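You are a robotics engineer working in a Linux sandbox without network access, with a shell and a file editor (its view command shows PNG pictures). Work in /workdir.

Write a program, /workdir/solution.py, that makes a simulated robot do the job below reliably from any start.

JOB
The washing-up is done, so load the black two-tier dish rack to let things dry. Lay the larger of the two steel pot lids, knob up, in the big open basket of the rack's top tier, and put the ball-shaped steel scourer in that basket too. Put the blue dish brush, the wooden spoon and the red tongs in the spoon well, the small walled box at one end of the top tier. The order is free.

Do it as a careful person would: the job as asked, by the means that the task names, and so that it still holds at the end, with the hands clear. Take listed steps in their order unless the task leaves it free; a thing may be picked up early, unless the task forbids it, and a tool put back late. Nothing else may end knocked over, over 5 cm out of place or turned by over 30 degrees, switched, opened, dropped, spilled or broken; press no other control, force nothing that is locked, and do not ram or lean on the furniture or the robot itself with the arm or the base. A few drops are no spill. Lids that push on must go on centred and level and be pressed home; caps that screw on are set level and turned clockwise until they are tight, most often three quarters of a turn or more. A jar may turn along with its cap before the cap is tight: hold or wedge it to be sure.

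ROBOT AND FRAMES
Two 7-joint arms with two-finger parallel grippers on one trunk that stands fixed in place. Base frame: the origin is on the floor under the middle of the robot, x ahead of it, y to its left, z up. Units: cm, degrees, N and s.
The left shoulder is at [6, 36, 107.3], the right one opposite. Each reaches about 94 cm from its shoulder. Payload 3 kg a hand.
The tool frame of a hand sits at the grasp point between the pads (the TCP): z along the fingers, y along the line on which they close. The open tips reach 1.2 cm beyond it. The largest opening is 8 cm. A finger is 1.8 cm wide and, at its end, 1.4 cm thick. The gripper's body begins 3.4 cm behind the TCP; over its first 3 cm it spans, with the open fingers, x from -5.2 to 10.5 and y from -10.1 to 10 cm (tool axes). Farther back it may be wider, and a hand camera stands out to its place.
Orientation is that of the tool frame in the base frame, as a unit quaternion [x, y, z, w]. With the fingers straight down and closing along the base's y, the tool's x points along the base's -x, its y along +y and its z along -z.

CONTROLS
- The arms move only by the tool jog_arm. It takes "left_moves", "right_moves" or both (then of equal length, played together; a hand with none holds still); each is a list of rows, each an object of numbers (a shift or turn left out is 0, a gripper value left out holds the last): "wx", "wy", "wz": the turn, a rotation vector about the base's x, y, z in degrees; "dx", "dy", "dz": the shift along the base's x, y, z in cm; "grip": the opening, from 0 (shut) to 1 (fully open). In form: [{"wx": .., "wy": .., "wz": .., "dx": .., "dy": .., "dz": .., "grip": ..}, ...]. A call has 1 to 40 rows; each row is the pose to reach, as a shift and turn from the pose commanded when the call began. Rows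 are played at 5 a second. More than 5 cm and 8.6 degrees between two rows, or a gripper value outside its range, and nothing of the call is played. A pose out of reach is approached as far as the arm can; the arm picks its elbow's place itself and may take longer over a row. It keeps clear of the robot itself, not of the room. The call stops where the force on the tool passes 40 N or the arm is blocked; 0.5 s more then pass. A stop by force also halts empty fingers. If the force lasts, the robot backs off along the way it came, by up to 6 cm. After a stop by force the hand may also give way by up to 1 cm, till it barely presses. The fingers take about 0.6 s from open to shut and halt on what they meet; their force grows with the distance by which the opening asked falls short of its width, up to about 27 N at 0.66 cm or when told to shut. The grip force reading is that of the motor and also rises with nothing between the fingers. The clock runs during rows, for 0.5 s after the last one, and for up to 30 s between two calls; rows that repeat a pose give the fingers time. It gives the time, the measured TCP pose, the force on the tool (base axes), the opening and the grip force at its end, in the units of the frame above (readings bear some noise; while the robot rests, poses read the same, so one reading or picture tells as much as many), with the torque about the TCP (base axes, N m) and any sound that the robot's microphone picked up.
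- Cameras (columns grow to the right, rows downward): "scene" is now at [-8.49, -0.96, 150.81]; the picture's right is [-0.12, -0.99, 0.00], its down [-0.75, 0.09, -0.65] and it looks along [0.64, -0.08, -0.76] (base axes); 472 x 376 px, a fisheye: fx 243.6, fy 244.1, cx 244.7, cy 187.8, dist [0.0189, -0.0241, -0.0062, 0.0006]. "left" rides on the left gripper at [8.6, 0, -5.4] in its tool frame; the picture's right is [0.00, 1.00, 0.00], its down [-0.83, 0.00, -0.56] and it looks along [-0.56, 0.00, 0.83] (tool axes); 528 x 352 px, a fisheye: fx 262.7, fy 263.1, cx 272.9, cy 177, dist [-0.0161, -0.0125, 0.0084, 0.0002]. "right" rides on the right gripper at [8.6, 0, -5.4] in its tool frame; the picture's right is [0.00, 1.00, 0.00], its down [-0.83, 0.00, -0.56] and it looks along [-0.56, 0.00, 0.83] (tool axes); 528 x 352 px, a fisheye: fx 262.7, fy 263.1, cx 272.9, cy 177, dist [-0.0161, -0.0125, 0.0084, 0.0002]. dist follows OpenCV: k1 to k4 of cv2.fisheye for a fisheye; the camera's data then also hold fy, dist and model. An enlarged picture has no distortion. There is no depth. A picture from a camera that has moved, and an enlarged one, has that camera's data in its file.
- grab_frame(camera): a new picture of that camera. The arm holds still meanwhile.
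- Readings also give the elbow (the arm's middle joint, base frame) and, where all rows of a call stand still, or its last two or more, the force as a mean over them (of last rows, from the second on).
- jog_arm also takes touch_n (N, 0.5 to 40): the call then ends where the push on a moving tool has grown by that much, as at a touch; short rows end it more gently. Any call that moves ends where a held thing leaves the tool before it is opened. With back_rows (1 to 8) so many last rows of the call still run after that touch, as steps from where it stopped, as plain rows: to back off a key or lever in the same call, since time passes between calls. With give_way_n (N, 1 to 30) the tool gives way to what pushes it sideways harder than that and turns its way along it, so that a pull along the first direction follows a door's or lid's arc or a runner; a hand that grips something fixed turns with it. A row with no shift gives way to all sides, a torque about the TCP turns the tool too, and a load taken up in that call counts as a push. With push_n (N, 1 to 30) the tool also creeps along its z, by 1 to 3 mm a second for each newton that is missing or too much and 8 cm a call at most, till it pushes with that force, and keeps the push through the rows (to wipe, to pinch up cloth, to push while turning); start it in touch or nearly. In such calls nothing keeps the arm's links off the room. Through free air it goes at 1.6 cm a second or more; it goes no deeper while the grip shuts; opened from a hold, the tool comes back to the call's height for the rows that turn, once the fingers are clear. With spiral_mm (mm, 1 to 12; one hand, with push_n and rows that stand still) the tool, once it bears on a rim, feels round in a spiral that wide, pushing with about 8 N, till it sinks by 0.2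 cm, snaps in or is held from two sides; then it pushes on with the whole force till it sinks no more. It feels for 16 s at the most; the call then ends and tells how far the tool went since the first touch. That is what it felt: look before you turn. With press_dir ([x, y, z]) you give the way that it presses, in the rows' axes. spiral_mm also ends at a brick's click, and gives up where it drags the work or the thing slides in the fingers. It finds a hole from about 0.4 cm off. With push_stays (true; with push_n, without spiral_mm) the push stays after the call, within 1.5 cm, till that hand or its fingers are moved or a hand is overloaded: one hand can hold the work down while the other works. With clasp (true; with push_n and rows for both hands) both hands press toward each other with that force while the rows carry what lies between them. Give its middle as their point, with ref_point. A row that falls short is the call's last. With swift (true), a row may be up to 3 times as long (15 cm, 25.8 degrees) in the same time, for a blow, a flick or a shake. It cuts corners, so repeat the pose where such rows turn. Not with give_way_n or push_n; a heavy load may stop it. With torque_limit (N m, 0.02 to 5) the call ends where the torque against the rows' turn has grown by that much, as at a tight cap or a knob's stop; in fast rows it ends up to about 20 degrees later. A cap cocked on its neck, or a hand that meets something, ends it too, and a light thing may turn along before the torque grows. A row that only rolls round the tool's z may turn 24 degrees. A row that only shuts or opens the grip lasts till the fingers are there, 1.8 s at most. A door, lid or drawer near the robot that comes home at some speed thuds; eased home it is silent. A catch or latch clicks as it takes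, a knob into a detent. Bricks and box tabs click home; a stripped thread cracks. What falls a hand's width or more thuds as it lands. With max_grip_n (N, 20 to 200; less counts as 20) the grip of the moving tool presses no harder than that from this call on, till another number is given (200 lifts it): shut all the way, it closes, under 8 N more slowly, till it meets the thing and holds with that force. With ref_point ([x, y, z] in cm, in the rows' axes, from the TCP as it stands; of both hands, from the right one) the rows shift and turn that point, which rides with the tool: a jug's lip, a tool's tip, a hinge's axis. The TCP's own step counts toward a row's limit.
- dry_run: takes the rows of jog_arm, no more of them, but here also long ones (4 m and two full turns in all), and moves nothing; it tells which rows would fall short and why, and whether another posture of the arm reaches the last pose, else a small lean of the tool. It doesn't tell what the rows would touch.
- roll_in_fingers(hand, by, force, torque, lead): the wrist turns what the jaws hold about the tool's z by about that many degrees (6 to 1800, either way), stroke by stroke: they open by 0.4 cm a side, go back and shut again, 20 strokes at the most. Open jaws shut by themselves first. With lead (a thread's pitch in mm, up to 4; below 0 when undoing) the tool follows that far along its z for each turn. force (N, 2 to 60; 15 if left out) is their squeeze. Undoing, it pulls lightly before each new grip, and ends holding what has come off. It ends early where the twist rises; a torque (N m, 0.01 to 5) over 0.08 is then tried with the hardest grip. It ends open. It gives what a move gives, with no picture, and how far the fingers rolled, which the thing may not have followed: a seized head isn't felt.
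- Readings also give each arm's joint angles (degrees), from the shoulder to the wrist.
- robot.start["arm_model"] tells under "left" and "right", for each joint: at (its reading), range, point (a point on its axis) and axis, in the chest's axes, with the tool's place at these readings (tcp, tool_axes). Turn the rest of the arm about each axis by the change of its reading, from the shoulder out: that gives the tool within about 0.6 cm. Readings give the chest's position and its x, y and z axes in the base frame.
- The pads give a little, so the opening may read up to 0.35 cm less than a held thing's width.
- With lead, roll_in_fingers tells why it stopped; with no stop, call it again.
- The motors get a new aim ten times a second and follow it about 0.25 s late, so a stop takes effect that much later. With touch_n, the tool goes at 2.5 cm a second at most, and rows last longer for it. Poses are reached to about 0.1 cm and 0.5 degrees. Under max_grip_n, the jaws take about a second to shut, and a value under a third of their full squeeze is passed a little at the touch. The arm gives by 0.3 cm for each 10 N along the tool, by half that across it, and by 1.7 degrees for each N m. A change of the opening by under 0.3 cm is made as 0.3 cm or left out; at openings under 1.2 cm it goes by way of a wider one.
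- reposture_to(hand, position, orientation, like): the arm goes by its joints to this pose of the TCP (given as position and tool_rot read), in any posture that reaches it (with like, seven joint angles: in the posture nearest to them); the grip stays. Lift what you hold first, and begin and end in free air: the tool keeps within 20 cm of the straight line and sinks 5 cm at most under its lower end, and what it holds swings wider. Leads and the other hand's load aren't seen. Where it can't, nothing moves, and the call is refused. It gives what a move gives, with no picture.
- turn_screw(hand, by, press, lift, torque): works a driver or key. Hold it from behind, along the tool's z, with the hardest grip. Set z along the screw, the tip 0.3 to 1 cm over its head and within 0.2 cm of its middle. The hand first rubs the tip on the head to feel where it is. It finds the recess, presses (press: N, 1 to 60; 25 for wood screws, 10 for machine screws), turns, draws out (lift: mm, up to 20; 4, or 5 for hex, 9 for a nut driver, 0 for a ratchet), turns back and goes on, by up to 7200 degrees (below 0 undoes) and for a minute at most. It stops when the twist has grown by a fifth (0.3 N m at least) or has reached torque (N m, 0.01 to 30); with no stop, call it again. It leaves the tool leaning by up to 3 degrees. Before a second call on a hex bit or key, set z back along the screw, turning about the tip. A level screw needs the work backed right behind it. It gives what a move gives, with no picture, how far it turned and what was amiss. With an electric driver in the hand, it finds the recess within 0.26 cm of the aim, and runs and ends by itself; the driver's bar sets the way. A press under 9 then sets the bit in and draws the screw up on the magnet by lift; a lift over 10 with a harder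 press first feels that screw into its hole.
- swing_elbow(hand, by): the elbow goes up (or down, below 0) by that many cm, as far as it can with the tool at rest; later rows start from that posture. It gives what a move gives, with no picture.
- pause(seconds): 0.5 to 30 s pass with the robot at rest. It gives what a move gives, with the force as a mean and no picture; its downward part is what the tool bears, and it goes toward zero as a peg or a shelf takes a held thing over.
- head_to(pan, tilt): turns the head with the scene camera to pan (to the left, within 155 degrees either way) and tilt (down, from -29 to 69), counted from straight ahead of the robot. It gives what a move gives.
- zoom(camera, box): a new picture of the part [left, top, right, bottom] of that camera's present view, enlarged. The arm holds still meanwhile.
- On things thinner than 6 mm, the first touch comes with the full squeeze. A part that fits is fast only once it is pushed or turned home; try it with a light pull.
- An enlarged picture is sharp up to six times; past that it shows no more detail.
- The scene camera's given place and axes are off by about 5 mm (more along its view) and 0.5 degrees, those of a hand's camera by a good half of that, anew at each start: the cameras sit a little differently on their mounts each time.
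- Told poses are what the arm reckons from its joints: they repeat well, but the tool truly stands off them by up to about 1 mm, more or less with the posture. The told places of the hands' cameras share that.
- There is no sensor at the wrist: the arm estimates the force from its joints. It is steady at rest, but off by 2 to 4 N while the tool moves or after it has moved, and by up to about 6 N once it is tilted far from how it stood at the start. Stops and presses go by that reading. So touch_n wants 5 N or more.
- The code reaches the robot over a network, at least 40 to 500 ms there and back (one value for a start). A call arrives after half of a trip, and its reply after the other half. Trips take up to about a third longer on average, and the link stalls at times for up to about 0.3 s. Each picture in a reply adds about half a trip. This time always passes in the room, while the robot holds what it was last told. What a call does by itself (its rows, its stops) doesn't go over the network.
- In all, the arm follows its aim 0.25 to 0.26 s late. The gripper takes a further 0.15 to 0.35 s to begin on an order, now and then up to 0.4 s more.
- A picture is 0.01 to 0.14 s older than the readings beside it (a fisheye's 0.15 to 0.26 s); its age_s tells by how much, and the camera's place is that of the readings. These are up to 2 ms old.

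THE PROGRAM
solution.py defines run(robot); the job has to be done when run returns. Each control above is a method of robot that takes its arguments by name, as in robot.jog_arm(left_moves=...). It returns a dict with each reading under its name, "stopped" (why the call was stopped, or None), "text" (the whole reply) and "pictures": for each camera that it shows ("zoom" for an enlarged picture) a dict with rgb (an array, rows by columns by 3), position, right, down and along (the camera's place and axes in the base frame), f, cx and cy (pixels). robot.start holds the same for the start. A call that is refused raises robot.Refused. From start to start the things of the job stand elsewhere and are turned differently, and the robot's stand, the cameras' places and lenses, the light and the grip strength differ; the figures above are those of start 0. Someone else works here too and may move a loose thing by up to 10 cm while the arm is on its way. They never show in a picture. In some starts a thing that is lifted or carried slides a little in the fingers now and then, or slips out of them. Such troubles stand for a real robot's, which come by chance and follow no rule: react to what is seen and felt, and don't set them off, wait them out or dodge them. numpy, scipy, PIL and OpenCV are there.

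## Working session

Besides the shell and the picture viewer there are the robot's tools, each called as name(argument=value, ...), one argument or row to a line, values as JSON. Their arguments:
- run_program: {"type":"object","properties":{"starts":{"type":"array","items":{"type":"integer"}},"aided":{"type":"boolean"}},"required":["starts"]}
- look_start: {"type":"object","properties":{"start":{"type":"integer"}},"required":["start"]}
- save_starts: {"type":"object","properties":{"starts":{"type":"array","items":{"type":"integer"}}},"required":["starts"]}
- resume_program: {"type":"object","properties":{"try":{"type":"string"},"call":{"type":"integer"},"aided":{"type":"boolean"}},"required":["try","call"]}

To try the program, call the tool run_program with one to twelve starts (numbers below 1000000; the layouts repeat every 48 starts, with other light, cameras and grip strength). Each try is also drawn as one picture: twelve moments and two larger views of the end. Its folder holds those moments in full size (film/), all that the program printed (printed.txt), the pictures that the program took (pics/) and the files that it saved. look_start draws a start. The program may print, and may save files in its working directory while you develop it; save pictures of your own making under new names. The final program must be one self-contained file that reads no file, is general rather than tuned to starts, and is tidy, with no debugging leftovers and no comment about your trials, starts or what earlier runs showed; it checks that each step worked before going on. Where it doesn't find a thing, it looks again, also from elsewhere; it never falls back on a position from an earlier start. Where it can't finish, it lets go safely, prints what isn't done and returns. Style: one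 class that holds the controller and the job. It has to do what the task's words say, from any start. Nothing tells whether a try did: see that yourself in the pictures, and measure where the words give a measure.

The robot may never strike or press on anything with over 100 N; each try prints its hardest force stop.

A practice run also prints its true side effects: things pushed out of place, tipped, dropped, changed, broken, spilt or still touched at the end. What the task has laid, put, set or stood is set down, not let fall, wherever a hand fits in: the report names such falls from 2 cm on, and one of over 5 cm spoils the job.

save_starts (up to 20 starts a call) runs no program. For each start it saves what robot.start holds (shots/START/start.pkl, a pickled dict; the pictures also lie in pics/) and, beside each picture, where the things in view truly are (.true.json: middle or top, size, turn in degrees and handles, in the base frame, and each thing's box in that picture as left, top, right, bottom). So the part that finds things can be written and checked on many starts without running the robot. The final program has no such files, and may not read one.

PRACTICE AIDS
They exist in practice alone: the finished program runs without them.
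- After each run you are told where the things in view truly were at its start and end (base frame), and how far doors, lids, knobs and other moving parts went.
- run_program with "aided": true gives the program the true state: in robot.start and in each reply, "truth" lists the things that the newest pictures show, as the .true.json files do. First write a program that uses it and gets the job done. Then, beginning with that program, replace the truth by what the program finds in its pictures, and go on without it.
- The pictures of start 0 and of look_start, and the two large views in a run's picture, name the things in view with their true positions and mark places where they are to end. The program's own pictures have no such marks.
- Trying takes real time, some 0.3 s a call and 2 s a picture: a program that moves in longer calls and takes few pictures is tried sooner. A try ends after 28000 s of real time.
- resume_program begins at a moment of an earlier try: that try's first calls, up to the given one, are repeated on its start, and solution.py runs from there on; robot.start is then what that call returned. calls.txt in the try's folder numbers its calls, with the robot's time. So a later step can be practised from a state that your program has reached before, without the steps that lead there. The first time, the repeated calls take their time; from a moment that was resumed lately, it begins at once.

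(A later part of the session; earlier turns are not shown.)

run_program(
  starts=[68,63,61,70,73,74,75,76,77,78,79,80],
  aided=true,
)

```text
start 68: the program ran to its end; ended at 459 s after 219 calls; force stops 0; side effects: none; picture: runs/021_start68/film.png
truly, at the start (base frame, cm): large steel lid middle [61.8, 13.2, 88.9], turned -168.0 degrees; dish rack top basket top [64.3, -31.5, 103.6], turned 180.0 degrees; steel scourer middle [62.7, 36.4, 87.7], turned 168.0 degrees; dish brush middle [81.0, 31.0, 88.0], turned -88.0 degrees; dish rack spoon well top [58.9, -9.8, 103.6], turned 180.0 degrees; wooden spoon middle [61.2, 46.5, 86.8], turned 2.0 degrees; tongs middle [68.9, -59.1, 87.5], turned -178.0 degrees; dish rack middle [62.5, -24.5, 99.7], turned 180.0 degrees
truly, at the end (base frame, cm): large steel lid middle [64.4, -27.9, 111.1], turned 162.0 degrees; dish rack top basket top [64.3, -31.5, 103.6], turned 180.0 degrees; steel scourer middle [64.4, -41.8, 105.3], turned 91.0 degrees; dish brush middle [58.4, -7.5, 113.5], turned -87.0 degrees; dish rack spoon well top [58.9, -9.8, 103.6], turned 180.0 degrees; wooden spoon middle [55.5, -4.6, 112.9], turned -96.0 degrees; tongs middle [60.2, -5.0, 112.9], turned 93.0 degrees
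truly, parts that move: kettle lid turns from 0 (shut) to 82 (open) degrees: -0 at the start, -0 to -0 on the way, -0 at the end; kitchen scale tare button slides from 0 (shut) to 2 (open) mm: -0 at the start, -0 to -0 on the way, -0 at the end; kettle switch turns from 0 (shut) to 14 (open) degrees: 0 at the start, 0 to 0 on the way, 0 at the end; top drawer slides from 0 (shut) to 515 (open) mm: -0 at the start, -0 to -0 on the way, -0 at the end; right low cupboard door turns from 0 (shut) to 108 (open) degrees: 0 at the start, 0 to 0 on the way, 0 at the end
The rack is loaded.

start 63: the program ran to its end; ended at 446 s after 223 calls; force stops 0; side effects: none; picture: runs/021_start63/film.png
truly, at the start (base frame, cm): large steel lid middle [60.2, 13.9, 88.9], turned 87.0 degrees; dish rack top basket top [64.3, -31.5, 103.6], turned 180.0 degrees; steel scourer middle [53.8, 35.7, 87.7], turned -23.0 degrees; dish brush middle [81.0, 31.0, 88.0], turned -88.0 degrees; dish rack spoon well top [58.9, -9.8, 103.6], turned 180.0 degrees; wooden spoon middle [65.0, 45.0, 86.8], turned 180.0 degrees; tongs middle [73.0, -58.7, 87.5], turned 2.0 degrees; dish rack middle [62.5, -24.5, 99.7], turned 180.0 degrees
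truly, at the end (base frame, cm): large steel lid middle [64.2, -28.4, 111.1], turned 56.0 degrees; dish rack top basket top [64.3, -31.5, 103.6], turned 180.0 degrees; steel scourer middle [64.6, -42.4, 105.7], turned -139.0 degrees; dish brush middle [57.5, -7.1, 112.9], turned -85.0 degrees; wooden spoon middle [55.7, -4.4, 113.1], turned -97.0 degrees; tongs middle [60.2, -5.0, 112.9], turned 91.0 degrees
truly, parts that move: kettle lid turns from 0 (shut) to 82 (open) degrees: -0 at the start, -0 to -0 on the way, -0 at the end; kitchen scale tare button slides from 0 (shut) to 2 (open) mm: -0 at the start, -0 to -0 on the way, -0 at the end; kettle switch turns from 0 (shut) to 14 (open) degrees: 0 at the start, 0 to 0 on the way, 0 at the end; top drawer slides from 0 (shut) to 515 (open) mm: -0 at the start, -0 to -0 on the way, -0 at the end; right low cupboard door turns from 0 (shut) to 108 (open) degrees: 0 at the start, 0 to 0 on the way, 0 at the end
The rack is loaded.

start 61: the program ran to its end; ended at 522 s after 280 calls; force stops 0; side effects: none; picture: runs/021_start61/film.png
truly, at the start (base frame, cm): large steel lid middle [61.8, 11.7, 88.9], turned -178.0 degrees; dish rack top basket top [64.3, -31.5, 103.6], turned 180.0 degrees; steel scourer middle [58.2, 33.8, 87.7], turned 170.0 degrees; dish brush middle [81.0, 31.0, 88.0], turned -88.0 degrees; dish rack spoon well top [58.9, -9.8, 103.6], turned 180.0 degrees; wooden spoon middle [65.0, 45.0, 86.8], turned 180.0 degrees; tongs middle [68.1, -56.0, 87.5], turned -15.0 degrees; dish rack middle [62.5, -24.5, 99.7], turned 180.0 degrees
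truly, at the end (base frame, cm): large steel lid middle [64.9, -28.6, 111.2], turned 152.0 degrees; dish rack top basket top [64.7, -31.6, 103.6], turned -179.0 degrees; steel scourer middle [65.0, -42.6, 105.7], turned 105.0 degrees; dish brush middle [58.5, -6.2, 111.9], turned -81.0 degrees; dish rack spoon well top [59.1, -10.0, 103.6], turned -179.0 degrees; wooden spoon middle [55.7, -4.9, 112.8], turned -95.0 degrees; tongs middle [60.7, -5.2, 112.9], turned 95.0 degrees
truly, parts that move: kettle lid turns from 0 (shut) to 82 (open) degrees: -0 at the start, -0 to -0 on the way, -0 at the end; kitchen scale tare button slides from 0 (shut) to 2 (open) mm: -0 at the start, -0 to -0 on the way, -0 at the end; kettle switch turns from 0 (shut) to 14 (open) degrees: 0 at the start, 0 to 0 on the way, 0 at the end; top drawer slides from 0 (shut) to 515 (open) mm: -0 at the start, -0 to -0 on the way, -0 at the end; right low cupboard door turns from 0 (shut) to 108 (open) degrees: 0 at the start, 0 to 0 on the way, 0 at the end
dish brush: it has left the fingers
dish brush: the left arm was stopped on its way: stopped (left hand): the held thing left the tool; the commanded pose is now the measured one
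The rack is loaded.

start 70: the program ran to its end; ended at 539 s after 310 calls; force stops 0; side effects: none; picture: runs/021_start70/film.png
truly, at the start (base frame, cm): large steel lid middle [62.5, 17.1, 88.9], turned 7.0 degrees; dish rack top basket top [64.3, -31.5, 103.6], turned 180.0 degrees; steel scourer middle [62.3, 35.8, 87.7], turned -35.0 degrees; dish brush middle [81.0, 31.0, 88.0], turned -88.0 degrees; dish rack spoon well top [58.9, -9.8, 103.6], turned 180.0 degrees; wooden spoon middle [65.0, 45.0, 86.8], turned 180.0 degrees; tongs middle [67.7, -57.1, 87.5], turned 9.0 degrees
truly, at the end (base frame, cm): large steel lid middle [64.3, -28.6, 111.1], turned -24.0 degrees; dish rack top basket top [64.3, -31.5, 103.6], turned 180.0 degrees; steel scourer middle [64.9, -41.8, 106.8], turned -145.0 degrees; dish brush middle [57.4, -7.1, 112.9], turned -82.0 degrees; dish rack spoon well top [58.9, -9.8, 103.6], turned 180.0 degrees; wooden spoon middle [55.6, -4.5, 113.0], turned -95.0 degrees; tongs middle [60.4, -5.1, 112.8], turned 94.0 degrees
truly, parts that move: kettle lid turns from 0 (shut) to 82 (open) degrees: -0 at the start, -0 to -0 on the way, -0 at the end; kitchen scale tare button slides from 0 (shut) to 2 (open) mm: -0 at the start, -0 to -0 on the way, -0 at the end; kettle switch turns from 0 (shut) to 14 (open) degrees: 0 at the start, 0 to 0 on the way, 0 at the end; top drawer slides from 0 (shut) to 515 (open) mm: -0 at the start, -0 to -0 on the way, -0 at the end; right low cupboard door turns from 0 (shut) to 108 (open) degrees: 0 at the start, 0 to 0 on the way, 0 at the end
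Not done: scourer: it was not found

start 73: the program ran to its end; ended at 455 s after 248 calls; force stops 0; side effects: none; picture: runs/021_start73/film.png
truly, at the start (base frame, cm): large steel lid middle [58.1, 15.0, 88.9], turned 93.0 degrees; dish rack top basket top [64.3, -31.5, 103.6], turned 180.0 degrees; steel scourer middle [63.1, 36.2, 87.7], turned 74.0 degrees; dish brush middle [81.0, 31.0, 88.0], turned -88.0 degrees; dish rack spoon well top [58.9, -9.8, 103.6], turned 180.0 degrees; wooden spoon middle [65.0, 45.0, 86.8], turned 180.0 degrees; tongs middle [66.1, -57.2, 87.5], turned -170.0 degrees
truly, at the end (base frame, cm): large steel lid middle [64.3, -28.0, 111.1], turned 44.0 degrees; dish rack top basket top [64.1, -31.7, 103.6], turned 180.0 degrees; steel scourer middle [64.0, -41.6, 106.6], turned 1.0 degrees; dish brush middle [57.3, -7.2, 112.9], turned -83.0 degrees; dish rack spoon well top [58.9, -9.9, 103.6], turned 180.0 degrees; wooden spoon middle [55.6, -4.5, 113.0], turned -95.0 degrees; tongs middle [60.2, -5.2, 112.8], turned 95.0 degrees
truly, parts that move: kettle lid turns from 0 (shut) to 82 (open) degrees: -0 at the start, -0 to -0 on the way, -0 at the end; kitchen scale tare button slides from 0 (shut) to 2 (open) mm: -0 at the start, -0 to -0 on the way, -0 at the end; kettle switch turns from 0 (shut) to 14 (open) degrees: 0 at the start, 0 to 0 on the way, 0 at the end; top drawer slides from 0 (shut) to 515 (open) mm: -0 at the start, -0 to -0 on the way, -0 at the end; right low cupboard door turns from 0 (shut) to 108 (open) degrees: 0 at the start, 0 to 0 on the way, 0 at the end
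tongs: it has left the fingers
The rack is loaded.

start 74: the program ran to its end; ended at 661 s after 353 calls; force stops 0; side effects: scourer on the floor; picture: runs/021_start74/film.png
truly, at the start (base frame, cm): large steel lid middle [60.1, 12.6, 88.9], turned -180.0 degrees; dish rack top basket top [64.3, -31.5, 103.6], turned 180.0 degrees; steel scourer middle [65.2, 33.9, 87.7], turned 104.0 degrees; dish brush middle [81.0, 31.0, 88.0], turned -88.0 degrees; dish rack spoon well top [58.9, -9.8, 103.6], turned 180.0 degrees; wooden spoon middle [65.0, 45.0, 86.8], turned 180.0 degrees; tongs middle [69.4, -55.9, 87.5], turned 0.0 degrees
truly, at the end (base frame, cm): large steel lid middle [63.9, -28.5, 111.2], turned 148.0 degrees; dish rack top basket top [64.3, -31.5, 103.6], turned 180.0 degrees; steel scourer middle [17.8, 41.4, 1.7], turned -131.0 degrees; dish brush middle [58.0, -6.9, 112.8], turned -85.0 degrees; dish rack spoon well top [58.9, -9.8, 103.6], turned 180.0 degrees; wooden spoon middle [55.6, -4.4, 113.0], turned -95.0 degrees; tongs middle [60.3, -5.0, 112.9], turned 93.0 degrees
truly, parts that move: kettle lid turns from 0 (shut) to 82 (open) degrees: -0 at the start, -0 to -0 on the way, -0 at the end; kitchen scale tare button slides from 0 (shut) to 2 (open) mm: -0 at the start, -0 to -0 on the way, -0 at the end; kettle switch turns from 0 (shut) to 14 (open) degrees: 0 at the start, 0 to 0 on the way, 0 at the end; top drawer slides from 0 (shut) to 515 (open) mm: -0 at the start, -0 to -0 on the way, -0 at the end; right low cupboard door turns from 0 (shut) to 108 (open) degrees: 0 at the start, 0 to 0 on the way, 0 at the end
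scourer: it has left the fingers
tongs: it has shifted in the fingers
Not done: scourer: it was not found

start 75: the program ran to its end; ended at 405 s after 221 calls; force stops 0; side effects: none; picture: runs/021_start75/film.png
truly, at the start (base frame, cm): large steel lid middle [64.0, 17.0, 88.9], turned 180.0 degrees; dish rack top basket top [64.4, -31.5, 103.6], turned -180.0 degrees; steel scourer middle [69.5, 34.7, 87.7], turned 46.0 degrees; dish brush middle [81.0, 31.0, 88.0], turned -88.0 degrees; dish rack spoon well top [59.0, -9.8, 103.6], turned -180.0 degrees; wooden spoon middle [65.0, 45.0, 86.8], turned 180.0 degrees; tongs middle [64.6, -55.9, 87.5], turned -168.0 degrees; dish rack middle [62.5, -24.4, 99.7], turned -180.0 degrees
truly, at the end (base frame, cm): large steel lid middle [64.4, -28.0, 111.1], turned 150.0 degrees; dish rack top basket top [64.3, -31.5, 103.6], turned 180.0 degrees; steel scourer middle [64.4, -41.8, 105.3], turned -30.0 degrees; dish brush middle [57.6, -7.0, 112.9], turned -83.0 degrees; wooden spoon middle [55.7, -4.3, 113.2], turned -94.0 degrees; tongs middle [60.3, -5.0, 112.9], turned 94.0 degrees
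truly, parts that move: kettle lid turns from 0 (shut) to 82 (open) degrees: -0 at the start, -0 to -0 on the way, -0 at the end; kitchen scale tare button slides from 0 (shut) to 2 (open) mm: -0 at the start, -0 to -0 on the way, -0 at the end; kettle switch turns from 0 (shut) to 14 (open) degrees: 0 at the start, 0 to 0 on the way, 0 at the end; top drawer slides from 0 (shut) to 515 (open) mm: -0 at the start, -0 to -0 on the way, -0 at the end; right low cupboard door turns from 0 (shut) to 108 (open) degrees: 0 at the start, 0 to 0 on the way, 0 at the end
The rack is loaded.

start 76: the program ran to its end; ended at 430 s after 224 calls; force stops 0; side effects: none; picture: runs/021_start76/film.png
truly, at the start (base frame, cm): large steel lid middle [69.0, 17.0, 88.9], turned 180.0 degrees; dish rack top basket top [69.3, -31.5, 103.6], turned 180.0 degrees; steel scourer middle [66.3, 34.2, 87.7], turned -165.0 degrees; dish brush middle [86.0, 31.0, 88.0], turned -88.0 degrees; dish rack spoon well top [63.9, -9.8, 103.6], turned 180.0 degrees; wooden spoon middle [70.0, 45.0, 86.8], turned 180.0 degrees; tongs middle [66.4, -60.4, 87.5], turned -179.0 degrees; dish rack middle [67.5, -24.5, 99.7], turned 180.0 degrees
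truly, at the end (base frame, cm): large steel lid middle [67.8, -28.2, 110.9], turned 151.0 degrees; dish rack top basket top [69.3, -31.5, 103.6], turned 180.0 degrees; steel scourer middle [69.4, -42.0, 105.4], turned 116.0 degrees; dish brush middle [61.8, -6.7, 112.2], turned -79.0 degrees; dish rack spoon well top [63.9, -9.8, 103.6], turned 180.0 degrees; wooden spoon middle [59.8, -4.5, 113.0], turned -90.0 degrees; tongs middle [65.0, -5.2, 112.8], turned 97.0 degrees
truly, parts that move: kitchen scale tare button slides from 0 (shut) to 2 (open) mm: -0 at the start, -0 to -0 on the way, -0 at the end; kettle lid turns from 0 (shut) to 82 (open) degrees: -0 at the start, -0 to -0 on the way, -0 at the end; kettle switch turns from 0 (shut) to 14 (open) degrees: 0 at the start, 0 to 0 on the way, 0 at the end; top drawer slides from 0 (shut) to 515 (open) mm: -0 at the start, -0 to -0 on the way, -0 at the end; right low cupboard door turns from 0 (shut) to 108 (open) degrees: 0 at the start, 0 to 0 on the way, 0 at the end
The rack is loaded.

start 77: the program ran to its end; ended at 416 s after 237 calls; force stops 0; side effects: none; picture: runs/021_start77/film.png
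truly, at the start (base frame, cm): large steel lid middle [64.0, 17.0, 88.9], turned 180.0 degrees; dish rack top basket top [64.4, -31.5, 103.6], turned -180.0 degrees; steel scourer middle [68.4, 36.3, 87.7], turned -82.0 degrees; dish brush middle [82.3, 33.7, 88.0], turned 89.0 degrees; dish rack spoon well top [59.0, -9.8, 103.6], turned -180.0 degrees; wooden spoon middle [61.1, 47.3, 86.8], turned -168.0 degrees; tongs middle [65.5, -58.5, 87.5], turned 180.0 degrees; dish rack middle [62.5, -24.4, 99.7], turned -180.0 degrees
truly, at the end (base frame, cm): large steel lid middle [63.4, -27.6, 111.1], turned 147.0 degrees; dish rack top basket top [64.1, -31.6, 103.6], turned 180.0 degrees; steel scourer middle [64.2, -41.8, 105.3], turned -155.0 degrees; dish brush middle [56.6, -7.1, 113.1], turned -80.0 degrees; wooden spoon middle [55.4, -4.4, 113.0], turned -94.0 degrees; tongs middle [60.0, -4.8, 113.0], turned 94.0 degrees
truly, parts that move: kettle lid turns from 0 (shut) to 82 (open) degrees: -0 at the start, -0 to -0 on the way, -0 at the end; kitchen scale tare button slides from 0 (shut) to 2 (open) mm: -0 at the start, -0 to -0 on the way, -0 at the end; kettle switch turns from 0 (shut) to 14 (open) degrees: 0 at the start, 0 to 0 on the way, 0 at the end; top drawer slides from 0 (shut) to 515 (open) mm: -0 at the start, -0 to -0 on the way, -0 at the end; right low cupboard door turns from 0 (shut) to 108 (open) degrees: 0 at the start, 0 to 0 on the way, 0 at the end; induction plate heat dial turns from 210 (shut) to 0 (open) degrees: 210 at the start, 210 to 210 on the way, 210 at the end
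The rack is loaded.

start 78: the program ran to its end; ended at 513 s after 260 calls; force stops 0; side effects: none; picture: runs/021_start78/film.png
truly, at the start (base frame, cm): large steel lid middle [65.3, 20.7, 88.9], turned -95.0 degrees; dish rack top basket top [69.3, -26.5, 103.6], turned 180.0 degrees; steel scourer middle [74.1, 40.0, 87.7], turned -178.0 degrees; dish brush middle [86.0, 36.0, 88.0], turned -88.0 degrees; dish rack spoon well top [63.9, -4.8, 103.6], turned 180.0 degrees; wooden spoon middle [70.0, 50.0, 86.8], turned 180.0 degrees; tongs middle [80.3, -49.9, 87.5], turned 10.0 degrees
truly, at the end (base frame, cm): large steel lid middle [69.5, -23.3, 111.1], turned -118.0 degrees; dish rack top basket top [69.5, -26.6, 103.6], turned -180.0 degrees; steel scourer middle [69.8, -37.4, 105.7], turned 106.0 degrees; dish brush middle [63.5, -2.6, 113.5], turned -87.0 degrees; dish rack spoon well top [64.0, -5.0, 103.6], turned -180.0 degrees; wooden spoon middle [60.5, 0.3, 112.9], turned -95.0 degrees; tongs middle [65.4, -0.1, 112.9], turned 95.0 degrees
truly, parts that move: kettle switch turns from 0 (shut) to 14 (open) degrees: 0 at the start, 0 to 0 on the way, 0 at the end; kettle lid turns from 0 (shut) to 82 (open) degrees: -0 at the start, -0 to -0 on the way, -0 at the end; kitchen scale tare button slides from 0 (shut) to 2 (open) mm: -0 at the start, -0 to -0 on the way, -0 at the end; top drawer slides from 0 (shut) to 515 (open) mm: -0 at the start, -0 to -0 on the way, -0 at the end; right low cupboard door turns from 0 (shut) to 108 (open) degrees: 0 at the start, 0 to 0 on the way, 0 at the end
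The rack is loaded.

start 79: the program ran to its end; ended at 471 s after 255 calls; force stops 0; side effects: none; picture: runs/021_start79/film.png
truly, at the start (base frame, cm): large steel lid middle [62.9, 14.1, 88.9], turned -86.0 degrees; dish rack top basket top [64.4, -31.5, 103.6], turned -180.0 degrees; steel scourer middle [56.9, 34.4, 87.7], turned 47.0 degrees; dish brush middle [81.0, 31.0, 88.0], turned -88.0 degrees; dish rack spoon well top [59.0, -9.8, 103.6], turned -180.0 degrees; wooden spoon middle [65.0, 45.0, 86.8], turned 180.0 degrees; tongs middle [65.5, -58.5, 87.5], turned 180.0 degrees
truly, at the end (base frame, cm): large steel lid middle [63.9, -28.5, 111.2], turned -116.0 degrees; dish rack top basket top [64.3, -31.5, 103.6], turned 180.0 degrees; steel scourer middle [64.4, -41.8, 105.3], turned -30.0 degrees; dish brush middle [57.6, -7.0, 112.9], turned -84.0 degrees; dish rack spoon well top [58.9, -9.8, 103.6], turned 180.0 degrees; wooden spoon middle [55.5, -4.3, 113.1], turned -93.0 degrees; tongs middle [60.2, -4.9, 112.9], turned 93.0 degrees
truly, parts that move: kitchen scale tare button slides from 0 (shut) to 2 (open) mm: -0 at the start, -0 to -0 on the way, -0 at the end; kettle lid turns from 0 (shut) to 82 (open) degrees: -0 at the start, -0 to -0 on the way, -0 at the end; kettle switch turns from 0 (shut) to 14 (open) degrees: 0 at the start, 0 to 0 on the way, 0 at the end; top drawer slides from 0 (shut) to 515 (open) mm: -0 at the start, -0 to -0 on the way, -0 at the end; right low cupboard door turns from 0 (shut) to 108 (open) degrees: 0 at the start, 0 to 0 on the way, 0 at the end
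scourer: the right hand met something on its way
The rack is loaded.

start 80: the program ran to its end; ended at 469 s after 247 calls; force stops 0; side effects: none; picture: runs/021_start80/film.png
truly, at the start (base frame, cm): large steel lid middle [61.7, 15.2, 88.9], turned 102.0 degrees; dish rack top basket top [64.4, -31.5, 103.6], turned -180.0 degrees; steel scourer middle [60.0, 54.1, 87.7], turned 84.0 degrees; dish brush middle [63.1, 33.4, 88.0], turned 6.0 degrees; dish rack spoon well top [59.0, -9.8, 103.6], turned -180.0 degrees; wooden spoon middle [65.0, 45.0, 86.8], turned 180.0 degrees; tongs middle [65.5, -58.5, 87.5], turned 180.0 degrees
truly, at the end (base frame, cm): large steel lid middle [64.4, -28.4, 111.1], turned 72.0 degrees; dish rack top basket top [64.4, -31.5, 103.6], turned -180.0 degrees; steel scourer middle [64.7, -42.6, 105.8], turned 17.0 degrees; dish brush middle [56.9, -6.7, 112.3], turned -79.0 degrees; dish rack spoon well top [59.0, -9.8, 103.6], turned -180.0 degrees; wooden spoon middle [54.9, -4.6, 112.9], turned -90.0 degrees; tongs middle [60.5, -4.7, 113.1], turned 94.0 degrees
truly, parts that move: kettle lid turns from 0 (shut) to 82 (open) degrees: -0 at the start, -0 to -0 on the way, -0 at the end; kettle switch turns from 0 (shut) to 14 (open) degrees: 0 at the start, 0 to 0 on the way, 0 at the end; kitchen scale tare button slides from 0 (shut) to 2 (open) mm: -0 at the start, -0 to -0 on the way, -0 at the end; top drawer slides from 0 (shut) to 515 (open) mm: -0 at the start, -0 to -0 on the way, -0 at the end; induction plate heat dial turns from 210 (shut) to 0 (open) degrees: 210 at the start, 210 to 210 on the way, 210 at the end; right low cupboard door turns from 0 (shut) to 108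 (open) degrees: 0 at the start, 0 to 0 on the way, 0 at the end
scourer: it is no longer where it was seen
The rack is loaded.
```

```bash
cd /workdir; echo == 74; sed -n '7,16p' runs/021_start74/debug.txt | cut -c1-190; grep -A14 "found tongs" runs/021_start74/debug.txt | head -24 | cut -c1-190; echo == 70; sed -n '7,18p' runs/021_start70/debug.txt | cut -c1-190; echo == 61;  grep -A18 "found dish" runs/021_start61/debug.txt | head -20| cut -c1-190; echo == 76; grep -i lid runs/021_start76/debug.txt | cut -c1-190; echo == 79;  sed -n '7,18p' runs/021_start79/debug.txt | cut -c1-190
```

```text
== 74
#58 t=102 found scourer [ 1.9 58.3  0. ] dir [0. 0. 1.] roll 0 err [ 0.3 -0.4  0. ]
   plan left relay m 1.0 cost 0.4 hold [0.  0.  2.1] z [ 0.  0. -1.] put [62.6 14.3 88.1] 7s
   hover [-0.6 -0.1  0. ] err [-0.3 -0.4  0. ]
   #65 jog_ t=122 [64.92, 33.48, 88.11] w4.81 the held thing left the tool; the commanded p
   #71 jog_ t=135 [62.63, 14.29, 88.12] w3.95 touch
   opened 3.95 -> 7.96 0.1 y [ 1.  -0.3  0. ]
#83 t=154 found scourer [-1.  38.4  0. ] dir [0. 0. 1.] roll 0 err [-0.  -0.9  0. ]
   plan right direct m 1.0 cost 7.2 hold [0.  0.  2.1] z [ 0.  0. -1.] put [ 64.4 -42.1 107.6] 1s
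   hover [0.  1.1 0. ] err [-0.   0.2  0. ]
   #94 jog_ t=178 [59.39, 10.92, 111.3] w1.51 the held thing left the tool; the commanded p
#187 t=335 found tongs [  5.2 -32.6   1.5] dir [ 1. -0.  0.] roll 0 err [-0. -0.  0.]
   plan right direct m 1.0 cost 15.7 hold [18.1 -2.4  0.9] z [ 0.2  0.3 -0.9] put [ 64.1  -3.1 117.8] 0s
   hover [-0.   0.2  0. ] err [-0.1  0.2  0. ]
   held w 0.31 foot moved [-0.8  0.1  2. ] err [-0.  -1.1  1.3] err [ 0.1 -0.9  0.4]
   #211 jog_ t=405 [72.8, -60.06, 89.37] w0.31 touch
!! tongs: it has shifted in the fingers
#237 t=442 found tongs [  5.1 -31.4   1.5] dir [1. 0. 0.] roll -180 err [-0.   0.1  0. ]
   plan right direct m 1.0 cost 19.0 hold [18.1  2.4 -0.9] z [ 0.2  0.3 -0.9] put [ 64.   -3.  117.8] 0s
   hover [-0.1  0.1  0. ] err [-0.1  0.2  0. ]
   held w 0.36 foot moved [-0.1  0.   0.1] err [ 0.2 -0.3 -0.1] err [ 0.2 -0.3 -0.1]
   #256 jog_ t=493 [63.97, -2.88, 117.51] w0.36 touch
#270 t=514 found tongs [-1.8 19.8 26.1] dir [-0.1  0.8  0.6] roll 0 err [ 0.2  0.5 -0.5] STOWED [-3.4 19.8 26.9] 38
#280 t=530 found dish brush [17.  55.7  1.9] dir [-0.   1.  -0.1] roll 0 err [-0.2 -0.2 -0. ]
   plan left direct m 1.0 cost 12.9 hold [20.5  0.2  0.9] z [ 0.2 -0.1 -1. ] put [ 57.6  -2.2 120.3] 0s
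   hover [-0.3 -0.3  0. ] err [-0.5 -0.6 -0. ]
   held w 2.42 foot moved [0. 0. 0.] err [ 0.1 -0.3 -0.4] err [ 0.1 -0.3 -0.4]
   #295 jog_ t=571 [57.52, -1.95, 120.31] w2.42 touch
#307 t=591 found dish brush [-5.9 17.5 27.1] dir [-0.1  0.9  0.5] roll 180 err [ 0.  -0.1 -0.3] STOWED [-5.6 17.8 26.8] 44
#352 t=653 NOT FOUND scourer [17.8, 41.4, 1.7]
!! Not done: scourer: it was not found
== 70
#57 t=93 found scourer [-1.1 60.3  0. ] dir [0. 0. 1.] roll 0 err [ 0.2 -0.5  0. ]
   plan left relay m 1.0 cost 0.5 hold [0.  0.  2.1] z [ 0.  0. -1.] put [62.6 14.1 88.1] 6s
   hover [-0.3  0.7  0. ] err [-0.1  0.3  0. ]
   #71 jog_ t=128 [62.54, 14.05, 88.1] w3.82 touch
   opened 3.82 -> 7.98 0.0 y [-0.5 -0.9  0. ]
#85 t=150 found scourer [-0.9 38.2  0. ] dir [0. 0. 1.] roll 0 err [-0.  -0.7  0. ]
   plan right direct m 1.0 cost 7.2 hold [0.  0.  2.1] z [ 0.  0. -1.] put [ 64.4 -42.3 107.6] 1s
   hover [0.4 0.3 0. ] err [ 0.4 -0.5  0. ]
   #99 jog_ t=184 [64.32, -42.23, 109.59] w3.84 touch
   opened 3.84 -> 8.0 0.0 y [-1. -0. -0.]
#155 t=258 NOT FOUND scourer [64.9, -41.8, 106.8]
#155 t=258 found wooden spoon [ 1.7 69.4  0.6] dir [ 1. -0.  0.] roll 0 err [-0.  -0.5  0. ]
== 61
#191 t=355 found dish brush [16.6 56.1  1.9] dir [-0.   1.  -0.1] roll 0 err [-0.3  0.3 -0. ]
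   plan left direct m 1.0 cost 8.0 hold [19.   0.1  0.8] z [ 0.2 -0.1 -1. ] put [ 58.3  -3.3 119.1] 0s
   hover [0.2 0.3 0. ] err [-0.1  0.6 -0. ]
   #201 jog_ t=373 [80.23, 37.9, 95.09] w0.0 the held thing left the tool; the commanded p
!! dish brush: it has left the fingers
#222 t=404 found dish brush [16.9 57.   1.9] dir [ 0.1  1.  -0.1] roll 0 err [-0.4  0.3 -0. ]
   plan left relay m 1.0 cost 9.5 hold [ 8.  -0.   0.6] z [ 0.2 -0.1 -1. ] put [68.3 26.7 89. ] 3s
   hover [ 0.4 -0.   0. ] err [ 0.1  0.3 -0. ]
   #232 repo t=425 [72.31, 26.82, 96.46] w0.0 the held thing left the tool; the commanded p
!! dish brush: the left arm was stopped on its way: stopped (left hand): the held thing left the tool; the commanded pose is now the measured one
#253 t=455 found dish brush [-0.3 59.2  1.4] dir [ 0.7  0.7 -0. ] roll 180 err [0.7 0.8 0.2]
   plan left direct m 1.0 cost 7.4 hold [17.6 -0.  -0.4] z [-0.2 -0.2 -0.9] put [ 58.9  -5.4 118.9] 0s
   hover [-0.1 -0.2  0. ] err [0.6 0.6 0.2]
   held w 2.43 foot moved [0. 0. 0.] err [-0.1  0.2  0.7] err [-0.1  0.2  0.7]
   #267 jog_ t=496 [58.9, -5.25, 118.9] w2.39 touch
#279 t=515 found dish brush [-5.4 20.1 26.2] dir [-0.2  0.6  0.8] roll 0 err [0.1 0.8 0.7] STOWED [-5.8 18.6 25.9] 140
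!! The rack is loaded.
== 76
#22 t=29 found large lid [ 1.  42.3  0. ] dir [0. 0. 1.] roll 0 err [0.3 0.3 0. ]
#49 t=83 found large lid [-0.8 -3.6 21.8] dir [-0.  0.  1.] roll 0 err [-0.2 -0.2 -0.3] STOWED [-0.7 -3.4 24.9] 0
== 79
#58 t=96 found scourer [-6.7 59.2  0. ] dir [0. 0. 1.] roll 0 err [-0.2 -0.3  0. ]
   plan right direct m 1.0 cost 11.6 hold [0.  0.  2.1] z [ 0.2  0.2 -1. ] put [ 64.4 -42.4 107.6] 0s
   hover [-0.3  0.8  0. ] err [-0.5  0.5  0. ]
   #66 jog_ t=113 [56.25, 34.57, 93.0] w8.0  right hand out of reach, approached as far as the arm can: row 2 (row 2: the arm is stretched; short by 0.5 cm and 0.0 degrees)
   #67 jog_ t=115 [56.14, 34.6, 89.61] w8.0  right hand out of reach, approached as far as the arm can: row 6 (row 6: the arm is stretched; short by 0.8 cm and 0.0 degrees)
   #68 jog_ t=116 [56.11, 34.62, 88.76] w8.0  right hand out of reach, approached as far as the arm can: row 2 (row 2: the arm is stretched; short by 0.8 cm and 0.0 degrees)
!! scourer: the right hand met something on its way
   opened 8.0 -> 8.0 0.0 y [ 0.7 -0.7 -0. ]
#89 t=148 found scourer [-6.6 59.6  0. ] dir [0. 0. 1.] roll 0 err [0.2 0.1 0. ]
   plan left relay m 1.0 cost 0.9 hold [0.  0.  2.1] z [ 0.  0. -1.] put [62.5 14.  88.1] 10s
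   hover [-0.1 -0.2  0. ] err [ 0.1 -0.1  0. ]
   #101 jog_ t=176 [62.48, 14.01, 88.06] w3.73 touch
```

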